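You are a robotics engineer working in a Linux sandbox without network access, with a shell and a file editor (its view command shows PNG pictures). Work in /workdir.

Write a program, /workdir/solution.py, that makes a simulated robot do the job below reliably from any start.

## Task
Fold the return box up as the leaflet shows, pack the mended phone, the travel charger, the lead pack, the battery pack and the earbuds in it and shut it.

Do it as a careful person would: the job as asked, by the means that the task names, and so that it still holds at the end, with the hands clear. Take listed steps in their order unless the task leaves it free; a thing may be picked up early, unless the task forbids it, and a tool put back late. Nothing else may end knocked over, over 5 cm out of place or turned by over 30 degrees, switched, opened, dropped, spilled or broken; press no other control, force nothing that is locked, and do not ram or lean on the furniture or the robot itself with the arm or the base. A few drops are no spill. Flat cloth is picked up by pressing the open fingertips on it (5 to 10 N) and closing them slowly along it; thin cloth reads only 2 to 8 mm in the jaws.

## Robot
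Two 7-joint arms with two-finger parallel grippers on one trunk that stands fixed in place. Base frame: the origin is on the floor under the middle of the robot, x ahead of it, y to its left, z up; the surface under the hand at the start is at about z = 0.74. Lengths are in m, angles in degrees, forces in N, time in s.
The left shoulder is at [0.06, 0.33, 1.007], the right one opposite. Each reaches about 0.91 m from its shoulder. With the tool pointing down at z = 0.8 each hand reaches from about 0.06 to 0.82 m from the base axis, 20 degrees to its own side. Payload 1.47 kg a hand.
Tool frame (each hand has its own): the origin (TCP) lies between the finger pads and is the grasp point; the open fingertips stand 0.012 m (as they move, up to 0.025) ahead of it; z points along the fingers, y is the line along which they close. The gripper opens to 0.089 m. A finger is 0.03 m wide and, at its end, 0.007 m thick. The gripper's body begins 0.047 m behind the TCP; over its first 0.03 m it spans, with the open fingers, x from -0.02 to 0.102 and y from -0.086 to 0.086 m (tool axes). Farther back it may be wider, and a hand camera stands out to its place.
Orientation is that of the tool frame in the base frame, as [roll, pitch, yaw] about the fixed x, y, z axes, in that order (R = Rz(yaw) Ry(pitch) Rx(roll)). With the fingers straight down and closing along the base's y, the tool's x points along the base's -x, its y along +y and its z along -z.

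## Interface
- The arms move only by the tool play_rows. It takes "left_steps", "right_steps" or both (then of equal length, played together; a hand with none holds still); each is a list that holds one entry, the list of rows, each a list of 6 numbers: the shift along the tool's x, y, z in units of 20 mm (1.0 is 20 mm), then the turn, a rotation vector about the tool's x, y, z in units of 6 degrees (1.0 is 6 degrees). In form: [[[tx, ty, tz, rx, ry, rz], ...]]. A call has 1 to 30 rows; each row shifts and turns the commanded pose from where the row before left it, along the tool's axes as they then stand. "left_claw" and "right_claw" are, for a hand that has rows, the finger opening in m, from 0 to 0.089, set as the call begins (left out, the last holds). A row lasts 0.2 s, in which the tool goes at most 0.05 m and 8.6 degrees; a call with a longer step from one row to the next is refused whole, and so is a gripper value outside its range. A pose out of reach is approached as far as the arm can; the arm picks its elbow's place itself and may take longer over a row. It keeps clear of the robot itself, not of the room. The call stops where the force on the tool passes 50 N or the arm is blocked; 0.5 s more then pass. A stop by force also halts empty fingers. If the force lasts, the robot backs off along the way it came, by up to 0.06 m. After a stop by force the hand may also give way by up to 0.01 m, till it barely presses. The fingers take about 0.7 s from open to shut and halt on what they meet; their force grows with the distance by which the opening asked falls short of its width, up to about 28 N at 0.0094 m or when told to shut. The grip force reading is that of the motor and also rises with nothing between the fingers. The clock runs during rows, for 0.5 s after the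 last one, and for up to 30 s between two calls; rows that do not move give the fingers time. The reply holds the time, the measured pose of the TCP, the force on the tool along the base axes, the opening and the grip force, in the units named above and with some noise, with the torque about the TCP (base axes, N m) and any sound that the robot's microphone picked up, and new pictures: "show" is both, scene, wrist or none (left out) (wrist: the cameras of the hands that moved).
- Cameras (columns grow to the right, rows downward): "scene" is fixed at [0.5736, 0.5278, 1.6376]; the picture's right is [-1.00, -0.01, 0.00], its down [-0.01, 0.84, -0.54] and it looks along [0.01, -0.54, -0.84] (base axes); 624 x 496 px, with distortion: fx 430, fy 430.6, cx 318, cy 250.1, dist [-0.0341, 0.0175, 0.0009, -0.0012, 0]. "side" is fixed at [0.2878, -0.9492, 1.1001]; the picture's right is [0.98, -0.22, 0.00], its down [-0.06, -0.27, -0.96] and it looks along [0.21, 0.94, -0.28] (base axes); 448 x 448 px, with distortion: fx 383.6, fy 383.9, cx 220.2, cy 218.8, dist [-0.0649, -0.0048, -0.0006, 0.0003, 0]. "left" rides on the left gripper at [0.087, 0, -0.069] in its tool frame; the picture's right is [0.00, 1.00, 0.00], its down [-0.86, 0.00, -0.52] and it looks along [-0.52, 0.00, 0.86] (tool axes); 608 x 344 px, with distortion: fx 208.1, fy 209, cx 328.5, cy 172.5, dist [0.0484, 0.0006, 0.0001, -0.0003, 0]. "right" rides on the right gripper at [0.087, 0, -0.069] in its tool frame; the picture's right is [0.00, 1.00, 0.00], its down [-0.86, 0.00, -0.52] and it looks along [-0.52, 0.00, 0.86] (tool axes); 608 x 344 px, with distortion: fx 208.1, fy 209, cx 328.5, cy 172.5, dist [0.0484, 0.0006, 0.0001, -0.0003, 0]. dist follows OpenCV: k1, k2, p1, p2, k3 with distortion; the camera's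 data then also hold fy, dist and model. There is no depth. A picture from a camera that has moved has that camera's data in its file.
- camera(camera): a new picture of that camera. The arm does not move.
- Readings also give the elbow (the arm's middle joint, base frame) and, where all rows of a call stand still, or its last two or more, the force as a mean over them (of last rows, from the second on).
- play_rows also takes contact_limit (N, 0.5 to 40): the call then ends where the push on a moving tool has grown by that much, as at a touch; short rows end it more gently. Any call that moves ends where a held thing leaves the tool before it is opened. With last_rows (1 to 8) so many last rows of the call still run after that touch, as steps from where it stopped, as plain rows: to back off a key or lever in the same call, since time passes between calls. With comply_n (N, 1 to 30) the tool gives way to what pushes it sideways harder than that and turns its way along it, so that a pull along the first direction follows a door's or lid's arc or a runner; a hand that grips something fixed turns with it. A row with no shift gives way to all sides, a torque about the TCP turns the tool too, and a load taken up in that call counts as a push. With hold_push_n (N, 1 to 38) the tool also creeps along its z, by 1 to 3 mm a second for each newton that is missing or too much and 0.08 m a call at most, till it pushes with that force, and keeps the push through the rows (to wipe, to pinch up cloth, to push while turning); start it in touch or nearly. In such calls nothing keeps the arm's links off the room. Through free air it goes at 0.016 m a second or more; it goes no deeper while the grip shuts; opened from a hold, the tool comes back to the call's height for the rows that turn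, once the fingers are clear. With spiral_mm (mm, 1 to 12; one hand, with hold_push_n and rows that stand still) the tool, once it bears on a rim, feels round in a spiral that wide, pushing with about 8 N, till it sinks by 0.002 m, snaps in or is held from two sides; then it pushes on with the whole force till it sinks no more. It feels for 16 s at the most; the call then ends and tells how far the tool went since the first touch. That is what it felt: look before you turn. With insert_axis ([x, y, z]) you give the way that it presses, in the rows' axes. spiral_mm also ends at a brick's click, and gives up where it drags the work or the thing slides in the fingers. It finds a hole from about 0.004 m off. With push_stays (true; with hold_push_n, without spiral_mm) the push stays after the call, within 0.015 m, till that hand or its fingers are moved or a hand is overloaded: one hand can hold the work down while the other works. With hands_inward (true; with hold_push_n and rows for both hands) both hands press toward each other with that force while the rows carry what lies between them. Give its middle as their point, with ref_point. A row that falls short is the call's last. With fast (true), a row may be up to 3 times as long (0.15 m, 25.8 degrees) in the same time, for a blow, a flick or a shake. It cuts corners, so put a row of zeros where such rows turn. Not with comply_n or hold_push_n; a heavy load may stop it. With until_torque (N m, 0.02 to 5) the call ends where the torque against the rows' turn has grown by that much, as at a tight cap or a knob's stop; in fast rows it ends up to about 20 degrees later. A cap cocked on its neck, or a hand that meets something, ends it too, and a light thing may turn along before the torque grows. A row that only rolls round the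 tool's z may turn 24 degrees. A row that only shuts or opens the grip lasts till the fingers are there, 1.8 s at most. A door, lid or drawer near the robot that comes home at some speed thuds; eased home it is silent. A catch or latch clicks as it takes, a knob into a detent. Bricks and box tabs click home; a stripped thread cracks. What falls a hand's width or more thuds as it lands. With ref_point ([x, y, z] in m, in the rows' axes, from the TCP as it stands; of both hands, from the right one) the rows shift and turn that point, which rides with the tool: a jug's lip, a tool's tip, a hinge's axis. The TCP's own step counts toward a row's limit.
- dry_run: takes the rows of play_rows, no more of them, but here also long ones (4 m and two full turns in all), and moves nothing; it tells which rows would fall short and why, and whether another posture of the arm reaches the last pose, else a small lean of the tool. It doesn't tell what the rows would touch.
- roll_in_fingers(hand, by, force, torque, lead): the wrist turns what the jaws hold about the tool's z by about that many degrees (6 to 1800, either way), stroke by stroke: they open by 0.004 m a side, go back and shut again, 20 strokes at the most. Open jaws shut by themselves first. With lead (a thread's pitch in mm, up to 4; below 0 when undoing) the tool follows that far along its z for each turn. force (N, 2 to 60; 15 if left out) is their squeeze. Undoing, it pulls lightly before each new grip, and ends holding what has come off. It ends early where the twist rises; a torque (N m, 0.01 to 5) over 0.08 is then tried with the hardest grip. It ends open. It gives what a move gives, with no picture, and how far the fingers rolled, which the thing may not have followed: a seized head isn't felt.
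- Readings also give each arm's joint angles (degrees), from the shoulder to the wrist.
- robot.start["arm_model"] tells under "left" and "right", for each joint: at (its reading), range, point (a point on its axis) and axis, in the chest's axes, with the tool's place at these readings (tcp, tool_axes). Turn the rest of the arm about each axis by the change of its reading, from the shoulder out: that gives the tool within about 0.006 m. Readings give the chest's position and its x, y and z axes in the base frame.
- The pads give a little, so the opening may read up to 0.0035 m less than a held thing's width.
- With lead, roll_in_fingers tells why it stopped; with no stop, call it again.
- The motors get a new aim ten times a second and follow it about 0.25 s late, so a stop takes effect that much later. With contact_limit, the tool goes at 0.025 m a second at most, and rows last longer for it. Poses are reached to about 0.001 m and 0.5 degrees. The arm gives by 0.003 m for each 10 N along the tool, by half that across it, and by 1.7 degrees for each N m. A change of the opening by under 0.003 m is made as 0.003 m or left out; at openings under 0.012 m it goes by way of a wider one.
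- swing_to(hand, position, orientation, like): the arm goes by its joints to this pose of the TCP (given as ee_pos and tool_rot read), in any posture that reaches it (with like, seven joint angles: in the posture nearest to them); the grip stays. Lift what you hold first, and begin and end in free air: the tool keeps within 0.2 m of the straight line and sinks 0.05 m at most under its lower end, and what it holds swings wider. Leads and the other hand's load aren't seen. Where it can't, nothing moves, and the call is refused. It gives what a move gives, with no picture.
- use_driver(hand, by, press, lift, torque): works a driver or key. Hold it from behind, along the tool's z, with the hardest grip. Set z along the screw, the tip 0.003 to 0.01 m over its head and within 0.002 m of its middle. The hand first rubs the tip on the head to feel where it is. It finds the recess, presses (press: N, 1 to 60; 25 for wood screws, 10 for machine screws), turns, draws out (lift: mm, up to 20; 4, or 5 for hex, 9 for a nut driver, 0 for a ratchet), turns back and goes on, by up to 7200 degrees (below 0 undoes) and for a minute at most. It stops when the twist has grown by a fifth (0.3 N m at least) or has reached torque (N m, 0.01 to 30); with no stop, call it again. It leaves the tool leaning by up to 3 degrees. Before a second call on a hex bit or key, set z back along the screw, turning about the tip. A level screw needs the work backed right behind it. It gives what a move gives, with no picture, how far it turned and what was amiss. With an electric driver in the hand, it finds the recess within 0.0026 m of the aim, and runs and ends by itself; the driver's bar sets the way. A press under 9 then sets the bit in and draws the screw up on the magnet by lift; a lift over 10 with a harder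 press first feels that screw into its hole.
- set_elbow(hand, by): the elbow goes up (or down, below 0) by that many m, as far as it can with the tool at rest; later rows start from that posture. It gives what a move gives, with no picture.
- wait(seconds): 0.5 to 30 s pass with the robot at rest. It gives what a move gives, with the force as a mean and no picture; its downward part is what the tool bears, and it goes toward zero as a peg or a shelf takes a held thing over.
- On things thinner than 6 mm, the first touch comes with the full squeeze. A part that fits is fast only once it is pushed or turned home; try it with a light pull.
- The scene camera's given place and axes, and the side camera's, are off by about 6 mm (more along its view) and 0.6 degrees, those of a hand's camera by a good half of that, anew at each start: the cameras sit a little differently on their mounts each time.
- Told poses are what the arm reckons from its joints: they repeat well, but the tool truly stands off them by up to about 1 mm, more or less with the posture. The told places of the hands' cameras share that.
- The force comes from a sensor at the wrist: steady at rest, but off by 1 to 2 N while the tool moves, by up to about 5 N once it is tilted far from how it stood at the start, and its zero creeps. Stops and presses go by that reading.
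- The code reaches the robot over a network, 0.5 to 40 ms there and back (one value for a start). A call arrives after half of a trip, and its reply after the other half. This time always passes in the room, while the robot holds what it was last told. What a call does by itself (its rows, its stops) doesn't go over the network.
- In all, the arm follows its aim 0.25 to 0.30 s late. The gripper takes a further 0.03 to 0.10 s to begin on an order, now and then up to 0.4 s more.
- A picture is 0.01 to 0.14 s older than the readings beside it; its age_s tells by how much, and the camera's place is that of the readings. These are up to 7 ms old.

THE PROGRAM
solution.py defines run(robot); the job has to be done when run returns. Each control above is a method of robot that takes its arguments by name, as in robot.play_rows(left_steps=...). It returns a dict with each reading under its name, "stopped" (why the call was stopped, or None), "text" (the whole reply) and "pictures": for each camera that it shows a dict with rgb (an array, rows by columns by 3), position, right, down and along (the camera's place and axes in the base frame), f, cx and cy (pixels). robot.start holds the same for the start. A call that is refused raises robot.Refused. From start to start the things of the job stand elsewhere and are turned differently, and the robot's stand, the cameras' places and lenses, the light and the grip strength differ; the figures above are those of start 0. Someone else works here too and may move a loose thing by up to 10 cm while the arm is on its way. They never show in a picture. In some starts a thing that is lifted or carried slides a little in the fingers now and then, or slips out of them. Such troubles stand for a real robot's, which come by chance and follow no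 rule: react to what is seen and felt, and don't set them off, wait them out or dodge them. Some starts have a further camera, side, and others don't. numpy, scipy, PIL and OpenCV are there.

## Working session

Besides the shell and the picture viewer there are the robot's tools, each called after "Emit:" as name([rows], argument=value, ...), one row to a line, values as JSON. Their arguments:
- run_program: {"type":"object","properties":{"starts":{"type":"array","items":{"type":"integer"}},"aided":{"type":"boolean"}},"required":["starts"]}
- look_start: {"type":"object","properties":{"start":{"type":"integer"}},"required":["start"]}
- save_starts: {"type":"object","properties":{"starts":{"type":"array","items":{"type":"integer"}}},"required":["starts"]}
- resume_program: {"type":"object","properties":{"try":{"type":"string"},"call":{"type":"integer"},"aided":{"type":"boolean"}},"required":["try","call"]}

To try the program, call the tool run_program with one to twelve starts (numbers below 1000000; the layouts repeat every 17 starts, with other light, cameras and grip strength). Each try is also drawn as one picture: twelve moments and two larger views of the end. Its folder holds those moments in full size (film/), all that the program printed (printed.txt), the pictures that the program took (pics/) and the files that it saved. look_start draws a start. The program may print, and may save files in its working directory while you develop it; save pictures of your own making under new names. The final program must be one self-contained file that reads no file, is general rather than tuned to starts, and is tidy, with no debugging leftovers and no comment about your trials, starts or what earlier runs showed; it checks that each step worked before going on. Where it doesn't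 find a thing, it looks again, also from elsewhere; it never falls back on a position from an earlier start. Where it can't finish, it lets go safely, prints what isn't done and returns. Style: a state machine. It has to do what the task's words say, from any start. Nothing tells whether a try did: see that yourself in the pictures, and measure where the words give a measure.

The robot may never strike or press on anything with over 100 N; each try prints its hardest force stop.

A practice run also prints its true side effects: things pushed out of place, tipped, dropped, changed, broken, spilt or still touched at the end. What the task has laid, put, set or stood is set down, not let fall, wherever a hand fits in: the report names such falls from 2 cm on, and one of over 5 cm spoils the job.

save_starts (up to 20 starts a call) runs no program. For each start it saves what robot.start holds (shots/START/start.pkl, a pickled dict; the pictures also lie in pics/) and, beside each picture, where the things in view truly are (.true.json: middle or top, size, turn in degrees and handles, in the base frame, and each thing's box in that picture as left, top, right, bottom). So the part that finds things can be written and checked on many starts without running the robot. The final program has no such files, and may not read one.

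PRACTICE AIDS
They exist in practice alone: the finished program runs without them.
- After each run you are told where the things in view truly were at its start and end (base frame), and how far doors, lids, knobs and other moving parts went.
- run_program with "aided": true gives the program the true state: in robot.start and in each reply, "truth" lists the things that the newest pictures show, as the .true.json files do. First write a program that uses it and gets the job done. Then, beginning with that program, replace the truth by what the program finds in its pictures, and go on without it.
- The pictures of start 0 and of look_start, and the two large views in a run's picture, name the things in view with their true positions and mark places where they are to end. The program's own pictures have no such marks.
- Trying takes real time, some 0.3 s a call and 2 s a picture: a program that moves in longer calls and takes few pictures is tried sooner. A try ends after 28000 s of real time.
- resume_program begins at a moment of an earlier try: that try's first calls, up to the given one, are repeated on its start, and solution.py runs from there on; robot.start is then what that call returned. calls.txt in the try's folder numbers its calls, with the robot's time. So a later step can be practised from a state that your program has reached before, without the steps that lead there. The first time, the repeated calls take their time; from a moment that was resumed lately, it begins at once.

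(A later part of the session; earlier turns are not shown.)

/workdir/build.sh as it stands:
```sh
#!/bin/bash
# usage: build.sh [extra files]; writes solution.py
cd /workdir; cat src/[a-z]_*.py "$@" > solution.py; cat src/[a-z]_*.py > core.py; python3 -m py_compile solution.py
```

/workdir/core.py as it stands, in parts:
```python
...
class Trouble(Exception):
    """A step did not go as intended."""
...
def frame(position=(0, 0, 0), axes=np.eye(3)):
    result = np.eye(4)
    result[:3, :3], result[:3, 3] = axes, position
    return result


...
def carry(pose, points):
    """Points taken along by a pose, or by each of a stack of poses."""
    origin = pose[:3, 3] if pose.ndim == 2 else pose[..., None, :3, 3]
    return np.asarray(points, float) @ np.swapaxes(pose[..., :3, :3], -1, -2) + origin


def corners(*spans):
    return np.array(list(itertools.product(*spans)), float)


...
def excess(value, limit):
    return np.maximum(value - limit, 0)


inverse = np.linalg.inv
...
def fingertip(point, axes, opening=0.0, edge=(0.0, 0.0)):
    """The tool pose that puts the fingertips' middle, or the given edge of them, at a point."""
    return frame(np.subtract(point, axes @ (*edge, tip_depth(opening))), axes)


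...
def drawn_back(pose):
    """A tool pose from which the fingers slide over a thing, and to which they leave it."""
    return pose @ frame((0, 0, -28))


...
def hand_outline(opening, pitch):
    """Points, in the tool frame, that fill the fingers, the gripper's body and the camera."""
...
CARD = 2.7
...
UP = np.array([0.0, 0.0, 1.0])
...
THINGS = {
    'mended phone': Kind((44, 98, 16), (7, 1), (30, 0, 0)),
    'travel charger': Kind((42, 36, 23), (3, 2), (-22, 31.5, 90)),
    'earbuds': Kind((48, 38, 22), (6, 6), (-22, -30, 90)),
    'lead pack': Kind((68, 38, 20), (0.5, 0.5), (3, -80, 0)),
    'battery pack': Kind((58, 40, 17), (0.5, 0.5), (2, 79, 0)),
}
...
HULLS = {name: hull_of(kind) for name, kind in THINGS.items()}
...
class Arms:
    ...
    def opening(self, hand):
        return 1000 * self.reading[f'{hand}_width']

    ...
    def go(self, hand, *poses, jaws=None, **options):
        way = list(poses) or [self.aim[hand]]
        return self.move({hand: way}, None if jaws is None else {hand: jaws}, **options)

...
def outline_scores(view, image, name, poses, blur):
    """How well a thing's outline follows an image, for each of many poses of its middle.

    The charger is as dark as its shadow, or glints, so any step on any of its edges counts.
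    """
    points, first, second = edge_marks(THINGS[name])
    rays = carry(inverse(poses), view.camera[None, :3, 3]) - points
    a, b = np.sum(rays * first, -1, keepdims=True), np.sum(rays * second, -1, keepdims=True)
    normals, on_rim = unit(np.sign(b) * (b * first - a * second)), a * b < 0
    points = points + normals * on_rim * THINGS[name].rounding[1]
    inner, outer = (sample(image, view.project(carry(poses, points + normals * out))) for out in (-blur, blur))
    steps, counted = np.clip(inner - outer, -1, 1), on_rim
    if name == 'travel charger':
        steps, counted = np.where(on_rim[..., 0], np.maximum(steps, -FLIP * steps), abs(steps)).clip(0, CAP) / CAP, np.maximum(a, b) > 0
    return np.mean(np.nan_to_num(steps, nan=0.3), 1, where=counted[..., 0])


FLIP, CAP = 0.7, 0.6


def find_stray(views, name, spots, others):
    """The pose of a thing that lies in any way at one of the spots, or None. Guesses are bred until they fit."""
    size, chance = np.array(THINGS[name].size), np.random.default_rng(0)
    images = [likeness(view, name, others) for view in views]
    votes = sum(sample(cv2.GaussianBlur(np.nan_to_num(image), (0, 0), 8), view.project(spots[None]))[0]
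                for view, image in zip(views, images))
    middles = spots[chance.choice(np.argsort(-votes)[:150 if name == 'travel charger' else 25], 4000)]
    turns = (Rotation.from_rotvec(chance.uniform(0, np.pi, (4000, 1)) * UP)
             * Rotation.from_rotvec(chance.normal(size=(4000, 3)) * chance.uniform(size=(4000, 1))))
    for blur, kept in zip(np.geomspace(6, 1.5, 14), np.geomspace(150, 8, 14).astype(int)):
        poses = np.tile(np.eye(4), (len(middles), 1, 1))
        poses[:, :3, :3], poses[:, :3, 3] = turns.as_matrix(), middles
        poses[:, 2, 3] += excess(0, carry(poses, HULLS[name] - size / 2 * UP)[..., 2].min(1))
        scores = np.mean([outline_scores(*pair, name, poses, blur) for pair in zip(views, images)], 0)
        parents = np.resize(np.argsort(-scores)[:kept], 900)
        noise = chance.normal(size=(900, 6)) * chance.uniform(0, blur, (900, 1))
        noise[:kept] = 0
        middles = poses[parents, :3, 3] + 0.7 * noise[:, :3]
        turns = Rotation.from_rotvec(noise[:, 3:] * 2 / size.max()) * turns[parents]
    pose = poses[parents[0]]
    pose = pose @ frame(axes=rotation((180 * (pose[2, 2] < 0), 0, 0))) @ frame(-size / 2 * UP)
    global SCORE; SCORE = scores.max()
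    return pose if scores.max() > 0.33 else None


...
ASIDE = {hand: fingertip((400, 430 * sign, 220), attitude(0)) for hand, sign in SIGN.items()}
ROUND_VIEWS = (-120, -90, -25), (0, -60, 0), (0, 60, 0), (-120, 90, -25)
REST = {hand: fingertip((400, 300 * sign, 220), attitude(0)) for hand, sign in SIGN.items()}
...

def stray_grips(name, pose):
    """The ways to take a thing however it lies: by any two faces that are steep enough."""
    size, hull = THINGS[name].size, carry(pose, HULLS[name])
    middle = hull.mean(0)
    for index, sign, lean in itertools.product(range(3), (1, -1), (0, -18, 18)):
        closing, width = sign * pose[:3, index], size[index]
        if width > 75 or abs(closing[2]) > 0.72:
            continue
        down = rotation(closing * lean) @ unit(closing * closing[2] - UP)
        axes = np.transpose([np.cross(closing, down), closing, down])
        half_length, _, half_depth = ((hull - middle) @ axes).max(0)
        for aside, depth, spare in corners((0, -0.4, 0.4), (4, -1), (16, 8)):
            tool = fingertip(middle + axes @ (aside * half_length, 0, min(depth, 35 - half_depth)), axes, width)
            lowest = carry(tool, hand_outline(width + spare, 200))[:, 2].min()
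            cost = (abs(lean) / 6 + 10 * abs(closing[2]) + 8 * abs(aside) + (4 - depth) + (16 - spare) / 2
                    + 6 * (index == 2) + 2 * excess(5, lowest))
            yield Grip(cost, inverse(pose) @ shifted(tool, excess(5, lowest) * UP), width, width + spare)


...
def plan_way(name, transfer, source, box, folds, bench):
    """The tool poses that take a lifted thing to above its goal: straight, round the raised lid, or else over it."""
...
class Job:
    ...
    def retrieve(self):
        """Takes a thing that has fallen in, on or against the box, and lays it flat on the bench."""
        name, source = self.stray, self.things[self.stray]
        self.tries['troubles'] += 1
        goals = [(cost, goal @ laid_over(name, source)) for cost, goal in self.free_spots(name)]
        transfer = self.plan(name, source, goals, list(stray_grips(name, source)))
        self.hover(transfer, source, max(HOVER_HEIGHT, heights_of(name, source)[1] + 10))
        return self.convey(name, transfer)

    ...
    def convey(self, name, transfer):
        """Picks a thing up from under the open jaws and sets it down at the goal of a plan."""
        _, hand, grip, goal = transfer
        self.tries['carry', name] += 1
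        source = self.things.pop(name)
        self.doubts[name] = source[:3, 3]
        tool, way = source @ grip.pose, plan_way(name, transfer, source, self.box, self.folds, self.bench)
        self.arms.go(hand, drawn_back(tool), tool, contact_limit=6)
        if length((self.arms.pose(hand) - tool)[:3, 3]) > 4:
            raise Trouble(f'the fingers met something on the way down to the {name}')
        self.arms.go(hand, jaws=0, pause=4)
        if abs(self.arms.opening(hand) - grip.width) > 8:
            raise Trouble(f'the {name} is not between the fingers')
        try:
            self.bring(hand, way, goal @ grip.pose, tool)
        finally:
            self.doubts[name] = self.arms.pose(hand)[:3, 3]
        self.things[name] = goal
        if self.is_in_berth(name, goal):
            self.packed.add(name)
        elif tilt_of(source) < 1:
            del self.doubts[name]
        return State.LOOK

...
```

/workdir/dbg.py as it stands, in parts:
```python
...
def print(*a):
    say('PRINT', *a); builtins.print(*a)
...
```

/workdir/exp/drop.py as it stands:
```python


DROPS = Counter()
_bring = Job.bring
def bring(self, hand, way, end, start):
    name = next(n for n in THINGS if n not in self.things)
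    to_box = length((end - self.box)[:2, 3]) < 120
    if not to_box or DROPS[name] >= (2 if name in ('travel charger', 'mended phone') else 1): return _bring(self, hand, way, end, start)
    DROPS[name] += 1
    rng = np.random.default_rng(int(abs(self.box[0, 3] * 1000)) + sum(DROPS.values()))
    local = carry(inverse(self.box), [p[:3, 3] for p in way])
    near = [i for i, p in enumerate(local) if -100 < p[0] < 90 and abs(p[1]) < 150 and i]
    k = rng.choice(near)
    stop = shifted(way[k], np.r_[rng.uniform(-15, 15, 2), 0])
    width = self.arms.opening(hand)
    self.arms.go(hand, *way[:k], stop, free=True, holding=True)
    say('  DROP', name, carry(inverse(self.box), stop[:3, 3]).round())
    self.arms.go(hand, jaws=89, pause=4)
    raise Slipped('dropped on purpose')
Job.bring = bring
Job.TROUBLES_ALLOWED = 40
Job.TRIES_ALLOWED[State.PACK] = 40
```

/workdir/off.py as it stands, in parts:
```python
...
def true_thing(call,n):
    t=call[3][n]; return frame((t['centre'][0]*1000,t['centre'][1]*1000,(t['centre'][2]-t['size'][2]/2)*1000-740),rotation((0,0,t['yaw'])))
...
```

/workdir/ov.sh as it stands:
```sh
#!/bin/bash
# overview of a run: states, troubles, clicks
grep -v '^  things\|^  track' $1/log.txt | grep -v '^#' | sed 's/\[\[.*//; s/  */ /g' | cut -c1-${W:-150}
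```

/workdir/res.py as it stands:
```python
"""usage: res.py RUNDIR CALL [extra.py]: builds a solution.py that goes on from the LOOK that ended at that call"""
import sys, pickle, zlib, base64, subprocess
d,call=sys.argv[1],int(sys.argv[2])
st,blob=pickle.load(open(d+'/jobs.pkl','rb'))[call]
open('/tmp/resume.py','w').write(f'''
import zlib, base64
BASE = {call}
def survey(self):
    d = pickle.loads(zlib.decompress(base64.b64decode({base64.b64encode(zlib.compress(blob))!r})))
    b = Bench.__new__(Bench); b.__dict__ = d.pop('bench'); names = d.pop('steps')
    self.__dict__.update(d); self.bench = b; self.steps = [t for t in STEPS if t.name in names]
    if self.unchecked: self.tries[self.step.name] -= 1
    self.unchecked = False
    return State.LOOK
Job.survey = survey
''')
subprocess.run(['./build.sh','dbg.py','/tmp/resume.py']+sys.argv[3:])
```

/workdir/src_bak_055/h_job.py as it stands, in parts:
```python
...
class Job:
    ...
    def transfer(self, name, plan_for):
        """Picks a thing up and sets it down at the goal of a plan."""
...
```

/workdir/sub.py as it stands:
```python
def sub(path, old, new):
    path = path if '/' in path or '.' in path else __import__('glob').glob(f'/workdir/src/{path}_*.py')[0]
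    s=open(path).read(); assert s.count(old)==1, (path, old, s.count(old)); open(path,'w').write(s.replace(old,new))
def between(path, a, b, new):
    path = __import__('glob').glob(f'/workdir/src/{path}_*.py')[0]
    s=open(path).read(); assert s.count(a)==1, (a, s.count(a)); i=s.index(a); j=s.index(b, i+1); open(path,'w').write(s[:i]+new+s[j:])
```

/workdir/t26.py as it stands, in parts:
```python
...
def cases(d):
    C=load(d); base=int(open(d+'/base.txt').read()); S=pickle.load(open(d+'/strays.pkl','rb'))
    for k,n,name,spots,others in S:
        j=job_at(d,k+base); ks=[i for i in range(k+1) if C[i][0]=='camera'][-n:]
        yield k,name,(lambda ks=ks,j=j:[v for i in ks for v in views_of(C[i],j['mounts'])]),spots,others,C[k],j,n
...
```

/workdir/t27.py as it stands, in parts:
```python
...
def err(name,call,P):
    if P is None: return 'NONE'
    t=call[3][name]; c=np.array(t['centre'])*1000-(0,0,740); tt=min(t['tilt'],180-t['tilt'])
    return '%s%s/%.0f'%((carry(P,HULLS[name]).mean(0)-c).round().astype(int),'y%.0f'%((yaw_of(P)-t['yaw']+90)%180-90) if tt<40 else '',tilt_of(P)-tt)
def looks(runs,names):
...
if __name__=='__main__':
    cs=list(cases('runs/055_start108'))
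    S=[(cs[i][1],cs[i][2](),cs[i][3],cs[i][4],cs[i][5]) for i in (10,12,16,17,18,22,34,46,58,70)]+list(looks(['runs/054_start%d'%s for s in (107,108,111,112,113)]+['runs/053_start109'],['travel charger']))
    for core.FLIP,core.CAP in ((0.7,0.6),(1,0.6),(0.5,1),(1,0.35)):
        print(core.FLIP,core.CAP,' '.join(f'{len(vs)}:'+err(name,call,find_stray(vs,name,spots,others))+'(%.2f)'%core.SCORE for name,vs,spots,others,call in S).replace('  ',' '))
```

```bash
cd /workdir && python - <<'E'
from sub import *
sub('d','''        steps, counted = np.where(on_rim[..., 0], np.maximum(steps, -FLIP * steps), abs(steps)).clip(0, CAP) / CAP, np.maximum(a, b) > 0
''','''        steps, counted = np.maximum(steps, -steps / (1 + on_rim[..., 0])), np.maximum(a, b) > 0
''')
sub('d','''FLIP, CAP = 0.7, 0.6


''','')
sub('d','''        poses[:, 2, 3] += excess(0, carry(poses, HULLS[name] - size / 2 * UP)[..., 2].min(1))
        scores = np.mean([outline_scores(*pair, name, poses, blur) for pair in zip(views, images)], 0)
''','''        lowest = carry(poses, HULLS[name] - size / 2 * UP)[..., 2].min(1)
        poses[:, 2, 3] += excess(0, lowest)
        scores = np.mean([outline_scores(*pair, name, poses, blur) for pair in zip(views, images)], 0)
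        scores -= excess(lowest, CARD) / 400
''')
sub('d',"np.geomspace(6, 1.5, 14)","np.geomspace(6, 1.8, 14)")
sub('f',"ROUND_VIEWS = (-120, -90, -25), (0, -60, 0), (0, 60, 0), (-120, 90, -25)","ROUND_VIEWS = (-90, -90, -28), (10, -60, 0), (10, 60, 0), (-90, 90, -28)")
E
./build.sh; cat > t28.py <<'E'
from t27 import *
cs=list(cases('runs/055_start108'))
S=[(cs[i][1],cs[i][2](),cs[i][3],cs[i][4],cs[i][5]) for i in (0,1,3,4,5,7,8,10,16,34,46,71,72,74,76)]+list(looks(['runs/054_start%d'%s for s in (107,108,111,112,113)]+['runs/053_start109'],THINGS))
for n in THINGS: print(n,' '.join(f'{len(vs)}:'+err(name,call,find_stray(vs,name,spots,others))+'(%.2f)'%core.SCORE for name,vs,spots,others,call in S if name==n).replace('  ',' '))
for n,ids in (('travel charger',(1,3,5)),('mended phone',(10,12,18)),('earbuds',(1,5,10,16)),('lead pack',(1,5,10,72)),('battery pack',(1,5,10,72))):
    out=[]
    for i in ids:
        k,name,vs,spots,others,call,j,_=cs[i]; o={**others,name:true_thing(call,name)}; o.pop(n,None); find_stray(vs(),n,spots,o); out.append(round(core.SCORE,2))
    print('absent',n,out)
E
python t28.py
```

```text
mended phone 2:[-1 0 0]y0/8(0.63) 6:[-2 0 0]y-0/6(0.66) 6:[-2 0 1]y1/1(0.50) 2:[ 5 8 33]y-36/48(0.56) 6:[-2 1 0]y-1/0(0.48) 6:[-1 -1 0]y1/0(0.50) 2:[-1 0 0]y-0/9(0.67) 2:[0 0 0]y-1/9(0.72) 2:[-1 0 0]y-1/7(0.72) 2:[1 1 0]y0/7(0.71) 2:[ 1 0 -1]y-0/7(0.74) 2:[ 0 -1 0]y-0/8(0.72) 2:[ 0 0 -1]y0/7(0.74)
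travel charger 6:[-2 -2 1]/-62(0.54) 6:[-1 -1 1]y0/1(0.66) 6:[-1 0 1]y0/2(0.69) 6:[-2 0 0]y2/0(0.80) 2:[-12 -5  5]y-5/30(0.51) 2:[-19 -19 14]y72/71(0.49) 2:[-13 -15 16]y54/67(0.45) 2:[-24 -8 20]y43/66(0.63) 2:[-109  47  40]y47/54(0.45) 2:[-22 -9 13]y53/64(0.41)
earbuds 2:[-1 3 4]/-3(0.60) 6:[-2 0 3]/-1(0.63) 6:[-3 0 3]/-1(0.58) 6:[-2 0 3]/-0(0.57) 2:[-2 -1 2]y-2/6(0.69) 2:[-1 1 0]y3/9(0.53) 2:[1 2 0]y3/7(0.64) 2:[ 1 1 -1]y2/3(0.56) 2:[ 6 -6 15]y-22/53(0.63) 2:[-1 1 2]y-3/9(0.69)
lead pack 2:[-1 1 4]y-1/6(0.70) 2:[0 2 4]y-2/8(0.70) 2:[2 2 3]y-1/6(0.66) 1:[29 -4 26]y-50/82(0.74) 2:[ 4 7 12]y-2/71(0.65) 2:[1 2 5]y-2/8(0.68)
battery pack 2:[ 1 -2 6]y3/9(0.64) 2:[-2 1 0]y-1/3(0.60) 2:[1 1 3]y4/8(0.68) 2:[2 0 2]y2/8(0.69) 2:[ 2 -1 4]y3/12(0.67)
absent travel charger [np.float64(0.4), np.float64(0.29), np.float64(0.33)]
absent mended phone [np.float32(0.73), np.float32(0.32), np.float32(0.3)]
absent earbuds [np.float32(0.2), np.float32(0.14), np.float32(0.15), np.float32(0.14)]
absent lead pack [np.float32(0.25), np.float32(0.57), np.float32(0.18), np.float32(0.37)]
absent battery pack [np.float32(0.15), np.float32(0.48), np.float32(0.1), np.float32(0.25)]
```

```bash
cd /workdir && python - <<'E'
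from sub import *
between('d',"    middles = spots[chance.choice(","    for blur, kept in","""    middles = spots[chance.choice(np.argsort(-votes)[:150 if name == 'travel charger' else 25], 9000)]
    turns = (Rotation.from_rotvec(chance.normal(size=(9000, 3)) * chance.uniform(0, 0.5, (9000, 1)))
             * Rotation.from_rotvec(chance.uniform(0, np.pi, (9000, 1)) * UP)
             * Rotation.from_rotvec(np.resize(np.diag((1, 1, 0)) * np.pi / 2, (9000, 3))))
""")
sub('d',"np.geomspace(150, 8, 14)","np.geomspace(400, 8, 14)")
sub('d',"""        parents = np.resize(np.argsort(-scores)[:kept], 900)
        noise = chance.normal(size=(900, 6)) * chance.uniform(0, blur, (900, 1))
""","""        parents = np.resize(np.argsort(-scores)[:kept], 500 + 6 * kept)
        noise = chance.normal(size=(len(parents), 6)) * chance.uniform(0, blur, (len(parents), 1))
""")
sub('d',"nan=0.3","nan=0.25")
sub('d',"> 0.33 else","> 0.42 else")
sub('g','''        for aside, depth, spare in corners((0, -0.4, 0.4), (4, -1), (16, 8)):
            tool = fingertip(middle + axes @ (aside * half_length, 0, min(depth, 35 - half_depth)), axes, width)
            lowest = carry(tool, hand_outline(width + spare, 200))[:, 2].min()
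            cost = (abs(lean) / 6 + 10 * abs(closing[2]) + 8 * abs(aside) + (4 - depth) + (16 - spare) / 2
                    + 6 * (index == 2) + 2 * excess(5, lowest))
''','''        for aside, (spare, offset) in itertools.product((0, -0.4, 0.4), ((16, 0), (16, -5), (16, 5), (7, 0))):
            tool = fingertip(middle + axes @ (aside * half_length, offset, min(4, 18 - half_depth)), axes, width)
            lowest = carry(tool, hand_outline(width + spare, 200))[:, 2].min()
            cost = (abs(lean) / 6 + 10 * abs(closing[2]) + 8 * abs(aside) + (16 - spare + abs(offset)) / 2
                    + 6 * (index == 2) + 2 * excess(5, lowest) + chance.uniform(0, whim))
''')
sub('g','''def stray_grips(name, pose):
    """The ways to take a thing however it lies: by any two faces that are steep enough."""
    size, hull = THINGS[name].size, carry(pose, HULLS[name])
''','''def stray_grips(name, pose, whim):
    """The ways to take a thing however it lies: by any two faces that are steep enough.

    `whim` varies their costs, so that a grip that has failed is not chosen for ever.
    """
    size, hull, chance = THINGS[name].size, carry(pose, HULLS[name]), np.random.default_rng(whim)
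''')
sub('h','''list(stray_grips(name, source)))''','''list(stray_grips(name, source, 8 * self.tries['missed', name])))''')
between('h',"        tool, way = source @ grip.pose, plan_way(","        try:\n            self.bring",'''        if self.arms.go(hand, drawn_back(source @ grip.pose), source @ grip.pose, contact_limit=6):
            self.arms.go(hand, self.arms.aim[hand] @ frame((0, 0, -2)))
        self.arms.go(hand, jaws=0, pause=4)
        if abs(self.arms.opening(hand) - grip.width) > min(8, grip.width / 4):
            self.tries['missed', name] += 1
            raise Trouble(f'the {name} is not between the fingers')
        tool = self.arms.aim[hand]
        held = inverse(source) @ tool
        way = plan_way(name, transfer._replace(grip=grip._replace(pose=held)), source, self.box, self.folds, self.bench)
''')
sub('h',"self.bring(hand, way, goal @ grip.pose, tool)","self.bring(hand, way, goal @ held, tool)")
E
sed -i 's/DROPS\[name\] >= (2 if name in (.travel charger., .mended phone.) else 1)/DROPS[name] >= 2/' exp/drop.py; ./build.sh; time python t28.py; grep "^STATE PACK" runs/054_start1{07,11,12}/log.txt | cut -c1-70 | awk -F: '!s[$1]++'
```

```text
mended phone 2:[-1 0 0]y1/8(0.63) 6:[-1 0 0]y0/8(0.68) 6:[-2 0 1]y-1/2(0.49) 2:[ 5 8 33]y-36/48(0.55) 6:[-2 0 0]y-0/0(0.47) 6:[-1 -1 0]y1/0(0.49) 2:[0 0 0]y-0/9(0.67) 2:[0 0 0]y-1/9(0.72) 2:[-1 0 0]y-1/7(0.72) 2:[1 1 0]y0/7(0.71) 2:[1 0 0]y-0/8(0.74) 2:[ 0 -1 0]y-0/8(0.72) 2:[0 0 0]y0/7(0.74)
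travel charger 6:[-2 -1 1]/-2(0.73) 6:[-1 -1 1]y1/2(0.66) 6:[-1 0 1]y-0/4(0.68) 6:[-2 0 0]y1/0(0.80) 2:[-25 -11 18]y-54/64(0.55) 2:[-18 -11  8]y4/61(0.54) 2:[-21 -21 14]y70/68(0.48) 2:[-27 -3 13]y-8/65(0.61) 2:[-118  46  28]y48/52(0.47) 2:NONE(0.41)
earbuds 2:[-1 3 4]/-3(0.58) 6:[-2 0 3]/-1(0.62) 6:[-3 0 3]/-1(0.57) 6:[-2 0 3]/-1(0.57) 2:[-2 -1 2]y-1/7(0.69) 2:[-1 1 -1]y4/7(0.53) 2:[1 2 0]y3/3(0.64) 2:[0 1 0]y1/3(0.56) 2:[ 6 -6 15]y-22/53(0.62) 2:[-1 1 2]y-3/8(0.69)
lead pack 2:[-1 1 4]y-1/7(0.70) 2:[-1 1 3]y-1/6(0.70) 2:[2 1 2]y-0/9(0.66) 1:[28 -3 25]y-50/82(0.73) 2:[ 4 7 13]y-2/71(0.64) 2:[1 2 5]y-2/8(0.67)
battery pack 2:[ 1 -2 5]y2/9(0.64) 2:[-2 1 0]y-2/3(0.59) 2:[1 1 3]y3/8(0.67) 2:[ 2 -1 2]y2/7(0.68) 2:[ 2 -1 5]y3/12(0.66)
absent travel charger [np.float64(0.36), np.float64(0.24), np.float64(0.35)]
absent mended phone [np.float32(0.73), np.float32(0.26), np.float32(0.29)]
absent earbuds [np.float32(0.19), np.float32(0.14), np.float32(0.14), np.float32(0.16)]
absent lead pack [np.float32(0.26), np.float32(0.57), np.float32(0.23), np.float32(0.36)]
absent battery pack [np.float32(0.12), np.float32(0.4), np.float32(0.08), np.float32(0.21)]
runs/054_start107/log.txt:STATE PACK packing call 274 497s [487.2 179.
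runs/054_start111/log.txt:STATE PACK packing call 234 417s [418.3  40.
runs/054_start112/log.txt:STATE PACK packing call 251 449s [401.1  21.
real	1m12.321s
user	1m7.965s
sys	0m4.879s
```

```bash
cd /workdir && python res.py runs/054_start107 274 exp/drop.py
```

```text
(no output)
```

Emit:
resume_program(try="runs/054_start107", call=274, aided=true)

```text
start 107: the program ran to its end; ended at 1350 s after 463 calls; force stops 0; side effects: none; picture: runs/056_start107/film.png
truly, at the start (base frame, m): return box middle [0.533, 0.039, 0.741], turned -98.0 degrees; mended phone middle [0.56, 0.284, 0.748], turned -178.0 degrees; return box inside top [0.534, 0.038, 0.743], turned -98.0 degrees; travel charger middle [0.813, 0.24, 0.751], turned 29.0 degrees; lead pack middle [0.488, -0.175, 0.75], turned -106.0 degrees; battery pack middle [0.517, -0.275, 0.748], turned 12.0 degrees; earbuds middle [0.615, -0.278, 0.751], turned -72.0 degrees; return box left front ear middle [0.465, 0.185, 0.741], turned to -0.0 degrees (shut 90.0, open 0.0); return box left side middle [0.552, 0.172, 0.741], turned to 0.0 degrees (shut 90.0, open 0.0); return box left back ear middle [0.635, 0.16, 0.741], turned to 0.0 degrees (shut 90.0, open 0.0); return box front wall middle [0.448, 0.051, 0.741], turned to -0.0 degrees (shut 90.0, open 0.0); return box wall top middle [0.422, 0.054, 0.741], turned to -0.0 degrees (shut 90.0, open 0.0); return box inner wall middle [0.395, 0.058, 0.741], turned to -0.0 degrees (shut 90.0, open 0.0); return box right front ear middle [0.427, -0.083, 0.741], turned to -0.0 degrees (shut 90.0, open 0.0); shallow cell frame middle [0.503, 0.475, 0.746], turned -90.0 degrees; return box back wall middle [0.617, 0.027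, 0.741], turned to -0.0 degrees (shut 90.0, open 0.0)
truly, at the end (base frame, m): return box middle [0.532, 0.202, 0.741], turned -66.0 degrees; mended phone middle [0.529, 0.134, 0.751], turned -156.0 degrees; return box inside top [0.534, 0.203, 0.743], turned -66.0 degrees; travel charger middle [0.813, 0.24, 0.751], turned 29.0 degrees; lead pack middle [0.482, -0.381, 0.75], turned -106.0 degrees; battery pack middle [0.517, -0.275, 0.748], turned 12.0 degrees; earbuds middle [0.615, -0.278, 0.751], turned -72.0 degrees; return box left front ear middle [0.445, 0.254, 0.766], turned to 89.6 degrees (shut 90.0, open 0.0); return box left side middle [0.487, 0.304, 0.765], turned to 88.8 degrees (shut 90.0, open 0.0); return box wall top middle [0.479, 0.178, 0.79], turned to 72.5 degrees (shut 90.0, open 0.0); return box inner wall middle [0.482, 0.18, 0.767], turned to 106.3 degrees (shut 90.0, open 0.0); return box front wall middle [0.476, 0.177, 0.765], turned to 89.7 degrees (shut 90.0, open 0.0); return box left back ear middle [0.554, 0.305, 0.765], turned to 83.3 degrees (shut 90.0, open 0.0); return box left lid wing middle [0.619, 0.357, 0.813], turned to 90.3 degrees (shut 90.0, open 0.0); shallow cell frame middle [0.503, 0.475, 0.746], turned -90.0 degrees; return box right front ear middle [0.512, 0.103, 0.766], turned to 89.6 degrees (shut 90.0, open 0.0)
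truly, parts that move: return box left front ear turns from 90 (shut) to 0 (open) degrees: -0 at the start, -27.3 to 149.3 on the way, 89.6 at the end; return box left side turns from 90 (shut) to 0 (open) degrees: 0 at the start, 0 to 145.9 on the way, 88.8 at the end; return box left back ear turns from 90 (shut) to 0 (open) degrees: 0 at the start, -27.2 to 142.6 on the way, 83.3 at the end; return box front wall turns from 90 (shut) to 0 (open) degrees: -0 at the start, -0.1 to 91.7 on the way, 89.7 at the end; return box wall top turns from 90 (shut) to 0 (open) degrees: -0 at the start, -1 to 85.8 on the way, 72.5 at the end; return box inner wall turns from 90 (shut) to 0 (open) degrees: -0 at the start, -1.6 to 121.9 on the way, 106.3 at the end; return box right front ear turns from 90 (shut) to 0 (open) degrees: -0 at the start, -26.8 to 149.1 on the way, 89.6 at the end; return box back wall turns from 90 (shut) to 0 (open) degrees: -0 at the start, -0.4 to 82.3 on the way, 32.8 at the end
PACK (packing): dropped on purpose
RETRIEVE (packing): the mended phone is not between the fingers
RETRIEVE (packing): the mended phone is not between the fingers
RETRIEVE (packing): the mended phone is not between the fingers
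RETRIEVE (packing): the mended phone is not between the fingers
RETRIEVE (packing): the mended phone is not between the fingers
RETRIEVE (packing): the mended phone is not between the fingers
RETRIEVE (packing): the mended phone is not between the fingers
RETRIEVE (packing): the mended phone is not between the fingers
RETRIEVE (packing): the mended phone is not between the fingers
RETRIEVE (packing): the mended phone is not between the fingers
RETRIEVE (packing): the mended phone is not between the fingers
RETRIEVE (packing): the mended phone is not between the fingers
RETRIEVE (packing): the mended phone is not between the fingers
RETRIEVE (packing): the mended phone is not between the fingers
RETRIEVE (packing): the mended phone is not between the fingers
RETRIEVE (packing): the mended phone is not between the fingers
RETRIEVE (packing): the mended phone is not between the fingers
RETRIEVE (packing): the mended phone is not between the fingers
RETRIEVE (packing): the mended phone is not between the fingers
RETRIEVE (packing): the mended phone is not between the fingers
Not done: packing, keeping the lid raised, shutting the lid
```

```bash
cd /workdir && cat > st.sh <<'E'
#!/bin/bash
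# strays and plans of a run, compact
W=190 ./ov.sh $1 | grep -v "^STATE\|locate" | grep -v "stray .* 2 at" | sed 's/mended //; s/travel //; s/ pack//; s/\[ /[/g; s/\. / /g; s/\.\]/]/g; s/-0 /0 /g; s/-0\]/0]/g' | awk '/^ plan/{if($3>'${2:-9}'||$6-$5!=16)print; next} /^ placed/{next} {print}'
E
chmod +x st.sh; ./st.sh runs/056_start107 | head -90
```

```text
 DROP phone [-11 -66 84]
PRINT PACK (packing): dropped on purpose
 stray phone 6 at [-8 -59 11] tilt 0 e[-2 -1 1] dyaw 0 tilt 12
 plan phone 26 left 44 60 [500.7 120.6 20.6] [-69 -12 -4] [500 -100 20.6] [-69 0 0]
PRINT RETRIEVE (packing): the phone is not between the fingers
 stray phone 6 at [-8 -59 11] tilt 0 e[-1 -1 1] dyaw 0 tilt 11
 plan phone 27 right 44 60 [501.2 120 20.8] [113 -4 -21] [500 -100 20.8] [111 6 -17]
PRINT RETRIEVE (packing): the phone is not between the fingers
 stray phone 6 at [-10 -59 11] tilt 0 e[-1 0 1] dyaw 0 tilt 12
 plan phone 28 right 44 60 [502.6 120.1 20.9] [-67 -5 -21] [500 -100 20.9] [-69 6 -17]
PRINT RETRIEVE (packing): the phone is not between the fingers
 stray phone 6 at [-9 -60 11] tilt 0 e[-1 -1 1] dyaw -1 tilt 11
 plan phone 29 right 44 60 [502.4 120 20.4] [112 -4 -21] [500 -100 20.4] [110 6 -17]
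PRINT RETRIEVE (packing): the phone is not between the fingers
 stray phone 6 at [-9 -60 11] tilt 0 e[-1 -1 1] dyaw 0 tilt 11
 plan phone 17 right 44 60 [504.5 121.6 21.6] [110 16 -13] [500 -100 21.6] [112 7 -17]
PRINT RETRIEVE (packing): the phone is not between the fingers
 stray phone 6 at [-31 -60 11] tilt 0 e[-2 0 0] dyaw 0 tilt 6
 plan phone 26 left 44 60 [484.4 113.9 21.7] [113 -1 19] [560 -80 21.7] [112 -7 17]
PRINT RETRIEVE (packing): the phone is not between the fingers
 stray phone 6 at [-29 -61 11] tilt 0 e[-2 0 0] dyaw 1 tilt 4
 plan phone 20 left 44 60 [510.5 124.6 22.5] [-67 -4 -2] [560 -80 22.5] [-67 0 0]
PRINT RETRIEVE (packing): the phone is not between the fingers
 stray phone 6 at [-31 -61 11] tilt 0 e[-1 0 0] dyaw 0 tilt 3
 plan phone 17 left 44 60 [509.3 123.2 22.7] [113 2 1] [580 -80 22.7] [113 0 1]
PRINT RETRIEVE (packing): the phone is not between the fingers
 stray phone 6 at [-31 -60 11] tilt 0 e[-1 -1 -1] dyaw 0 tilt 3
 plan phone 21 right 44 60 [509.3 122.3 23.2] [113 10 -15] [500 -100 23.2] [113 7 -16]
PRINT RETRIEVE (packing): the phone is not between the fingers
 stray phone 6 at [-31 -61 11] tilt 0 e[-1 -1 -1] dyaw 0 tilt 3
 plan phone 16 left 44 60 [509.7 121.8 23.2] [113 2 1] [580 -80 23.2] [113 -1 2]
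PRINT RETRIEVE (packing): the phone is not between the fingers
 stray phone 6 at [-30 -60 11] tilt 0 e[-2 -1 -1] dyaw 0 tilt 2
 plan phone 17 right 44 60 [508.9 122.3 23 ] [113 2 1] [500 -100 23] [113 0 1]
PRINT RETRIEVE (packing): the phone is not between the fingers
 stray phone 6 at [-31 -61 11] tilt 0 e[-1 -1 -1] dyaw 0 tilt 2
 plan phone 23 left 44 60 [508.7 121.3 23.2] [113 2 1] [580 -80 23.2] [113 0 1]
PRINT RETRIEVE (packing): the phone is not between the fingers
 stray phone 6 at [-30 -61 11] tilt 0 e[-2 0 0] dyaw 1 tilt 8
 plan phone 26 right 44 60 [508.7 122.8 23.5] [-65 0 -20] [500 -100 23.5] [-66 7 -17]
PRINT RETRIEVE (packing): the phone is not between the fingers
 stray phone 6 at [-29 -60 11] tilt 0 e[-1 -1 0] dyaw 0 tilt 4
 plan phone 33 left 44 60 [530.2 133.8 24.5] [-66 3 1] [560 -80 24.5] [-66 0 1]
PRINT RETRIEVE (packing): the phone is not between the fingers
 stray phone 6 at [-30 -61 11] tilt 0 e[-2 0 0] dyaw 0 tilt 10
 plan phone 22 right 44 60 [531.5 134.5 24.5] [116 -1 -20] [500 -100 24.5] [114 7 -16]
PRINT RETRIEVE (packing): the phone is not between the fingers
 stray phone 6 at [-30 -61 11] tilt 0 e[-1 -1 0] dyaw 0 tilt 3
 plan phone 24 right 44 60 [529.1 133.1 24.1] [114 3 1] [500 -100 24.1] [114 0 1]
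PRINT RETRIEVE (packing): the phone is not between the fingers
 stray phone 6 at [-30 -61 11] tilt 0 e[-1 -1 0] dyaw 0 tilt 3
 plan phone 27 right 44 60 [528.5 133.1 24.5] [114 10 -15] [500 -100 24.5] [114 7 -14]
PRINT RETRIEVE (packing): the phone is not between the fingers
 stray phone 6 at [-30 -61 11] tilt 0 e[-2 -1 -1] dyaw 0 tilt 3
 plan phone 26 right 44 60 [528.1 133.1 24.5] [114 3 1] [500 -100 24.5] [114 0 1]
PRINT RETRIEVE (packing): the phone is not between the fingers
 stray phone 6 at [-30 -61 11] tilt 0 e[-2 0 -1] dyaw 0 tilt 2
 plan phone 24 right 44 60 [527.6 133.9 24.4] [114 2 1] [500 -100 24.4] [114 0 1]
PRINT RETRIEVE (packing): the phone is not between the fingers
 stray phone 6 at [-30 -61 11] tilt 0 e[-1 -1 -1] dyaw 0 tilt 3
 plan phone 29 right 44 60 [527.1 133.1 24.3] [-66 10 -15] [500 -100 24.3] [-66 7 -16]
PRINT RETRIEVE (packing): the phone is not between the fingers
PRINT Not done:ing, keeping the lid raised, shutting the lid
```

```bash
cd /workdir && wc -l src/*.py && ./st.sh runs/056_start107 | head -80
```

```text
  330 src/a_geometry.py
  128 src/b_arms.py
  300 src/c_vision.py
  201 src/d_things.py
   50 src/e_bench.py
  131 src/f_steps.py
  186 src/g_plans.py
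  607 src/h_job.py
 1933 total
 DROP phone [-11 -66 84]
PRINT PACK (packing): dropped on purpose
 stray phone 6 at [-8 -59 11] tilt 0 e[-2 -1 1] dyaw 0 tilt 12
 plan phone 26 left 44 60 [500.7 120.6 20.6] [-69 -12 -4] [500 -100 20.6] [-69 0 0]
PRINT RETRIEVE (packing): the phone is not between the fingers
 stray phone 6 at [-8 -59 11] tilt 0 e[-1 -1 1] dyaw 0 tilt 11
 plan phone 27 right 44 60 [501.2 120 20.8] [113 -4 -21] [500 -100 20.8] [111 6 -17]
PRINT RETRIEVE (packing): the phone is not between the fingers
 stray phone 6 at [-10 -59 11] tilt 0 e[-1 0 1] dyaw 0 tilt 12
 plan phone 28 right 44 60 [502.6 120.1 20.9] [-67 -5 -21] [500 -100 20.9] [-69 6 -17]
PRINT RETRIEVE (packing): the phone is not between the fingers
 stray phone 6 at [-9 -60 11] tilt 0 e[-1 -1 1] dyaw -1 tilt 11
 plan phone 29 right 44 60 [502.4 120 20.4] [112 -4 -21] [500 -100 20.4] [110 6 -17]
PRINT RETRIEVE (packing): the phone is not between the fingers
 stray phone 6 at [-9 -60 11] tilt 0 e[-1 -1 1] dyaw 0 tilt 11
 plan phone 17 right 44 60 [504.5 121.6 21.6] [110 16 -13] [500 -100 21.6] [112 7 -17]
PRINT RETRIEVE (packing): the phone is not between the fingers
 stray phone 6 at [-31 -60 11] tilt 0 e[-2 0 0] dyaw 0 tilt 6
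 plan phone 26 left 44 60 [484.4 113.9 21.7] [113 -1 19] [560 -80 21.7] [112 -7 17]
PRINT RETRIEVE (packing): the phone is not between the fingers
 stray phone 6 at [-29 -61 11] tilt 0 e[-2 0 0] dyaw 1 tilt 4
 plan phone 20 left 44 60 [510.5 124.6 22.5] [-67 -4 -2] [560 -80 22.5] [-67 0 0]
PRINT RETRIEVE (packing): the phone is not between the fingers
 stray phone 6 at [-31 -61 11] tilt 0 e[-1 0 0] dyaw 0 tilt 3
 plan phone 17 left 44 60 [509.3 123.2 22.7] [113 2 1] [580 -80 22.7] [113 0 1]
PRINT RETRIEVE (packing): the phone is not between the fingers
 stray phone 6 at [-31 -60 11] tilt 0 e[-1 -1 -1] dyaw 0 tilt 3
 plan phone 21 right 44 60 [509.3 122.3 23.2] [113 10 -15] [500 -100 23.2] [113 7 -16]
PRINT RETRIEVE (packing): the phone is not between the fingers
 stray phone 6 at [-31 -61 11] tilt 0 e[-1 -1 -1] dyaw 0 tilt 3
 plan phone 16 left 44 60 [509.7 121.8 23.2] [113 2 1] [580 -80 23.2] [113 -1 2]
PRINT RETRIEVE (packing): the phone is not between the fingers
 stray phone 6 at [-30 -60 11] tilt 0 e[-2 -1 -1] dyaw 0 tilt 2
 plan phone 17 right 44 60 [508.9 122.3 23 ] [113 2 1] [500 -100 23] [113 0 1]
PRINT RETRIEVE (packing): the phone is not between the fingers
 stray phone 6 at [-31 -61 11] tilt 0 e[-1 -1 -1] dyaw 0 tilt 2
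 plan phone 23 left 44 60 [508.7 121.3 23.2] [113 2 1] [580 -80 23.2] [113 0 1]
PRINT RETRIEVE (packing): the phone is not between the fingers
 stray phone 6 at [-30 -61 11] tilt 0 e[-2 0 0] dyaw 1 tilt 8
 plan phone 26 right 44 60 [508.7 122.8 23.5] [-65 0 -20] [500 -100 23.5] [-66 7 -17]
PRINT RETRIEVE (packing): the phone is not between the fingers
 stray phone 6 at [-29 -60 11] tilt 0 e[-1 -1 0] dyaw 0 tilt 4
 plan phone 33 left 44 60 [530.2 133.8 24.5] [-66 3 1] [560 -80 24.5] [-66 0 1]
PRINT RETRIEVE (packing): the phone is not between the fingers
 stray phone 6 at [-30 -61 11] tilt 0 e[-2 0 0] dyaw 0 tilt 10
 plan phone 22 right 44 60 [531.5 134.5 24.5] [116 -1 -20] [500 -100 24.5] [114 7 -16]
PRINT RETRIEVE (packing): the phone is not between the fingers
 stray phone 6 at [-30 -61 11] tilt 0 e[-1 -1 0] dyaw 0 tilt 3
 plan phone 24 right 44 60 [529.1 133.1 24.1] [114 3 1] [500 -100 24.1] [114 0 1]
PRINT RETRIEVE (packing): the phone is not between the fingers
 stray phone 6 at [-30 -61 11] tilt 0 e[-1 -1 0] dyaw 0 tilt 3
 plan phone 27 right 44 60 [528.5 133.1 24.5] [114 10 -15] [500 -100 24.5] [114 7 -14]
PRINT RETRIEVE (packing): the phone is not between the fingers
 stray phone 6 at [-30 -61 11] tilt 0 e[-2 -1 -1] dyaw 0 tilt 3
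 plan phone 26 right 44 60 [528.1 133.1 24.5] [114 3 1] [500 -100 24.5] [114 0 1]
PRINT RETRIEVE (packing): the phone is not between the fingers
 stray phone 6 at [-30 -61 11] tilt 0 e[-2 0 -1] dyaw 0 tilt 2
 plan phone 24 right 44 60 [527.6 133.9 24.4] [114 2 1] [500 -100 24.4] [114 0 1]
PRINT RETRIEVE (packing): the phone is not between the fingers
 stray phone 6 at [-30 -61 11] tilt 0 e[-1 -1 -1] dyaw 0 tilt 3
 plan phone 29 right 44 60 [527.1 133.1 24.3] [-66 10 -15] [500 -100 24.3] [-66 7 -16]
PRINT RETRIEVE (packing): the phone is not between the fingers
PRINT Not done:ing, keeping the lid raised, shutting the lid
```

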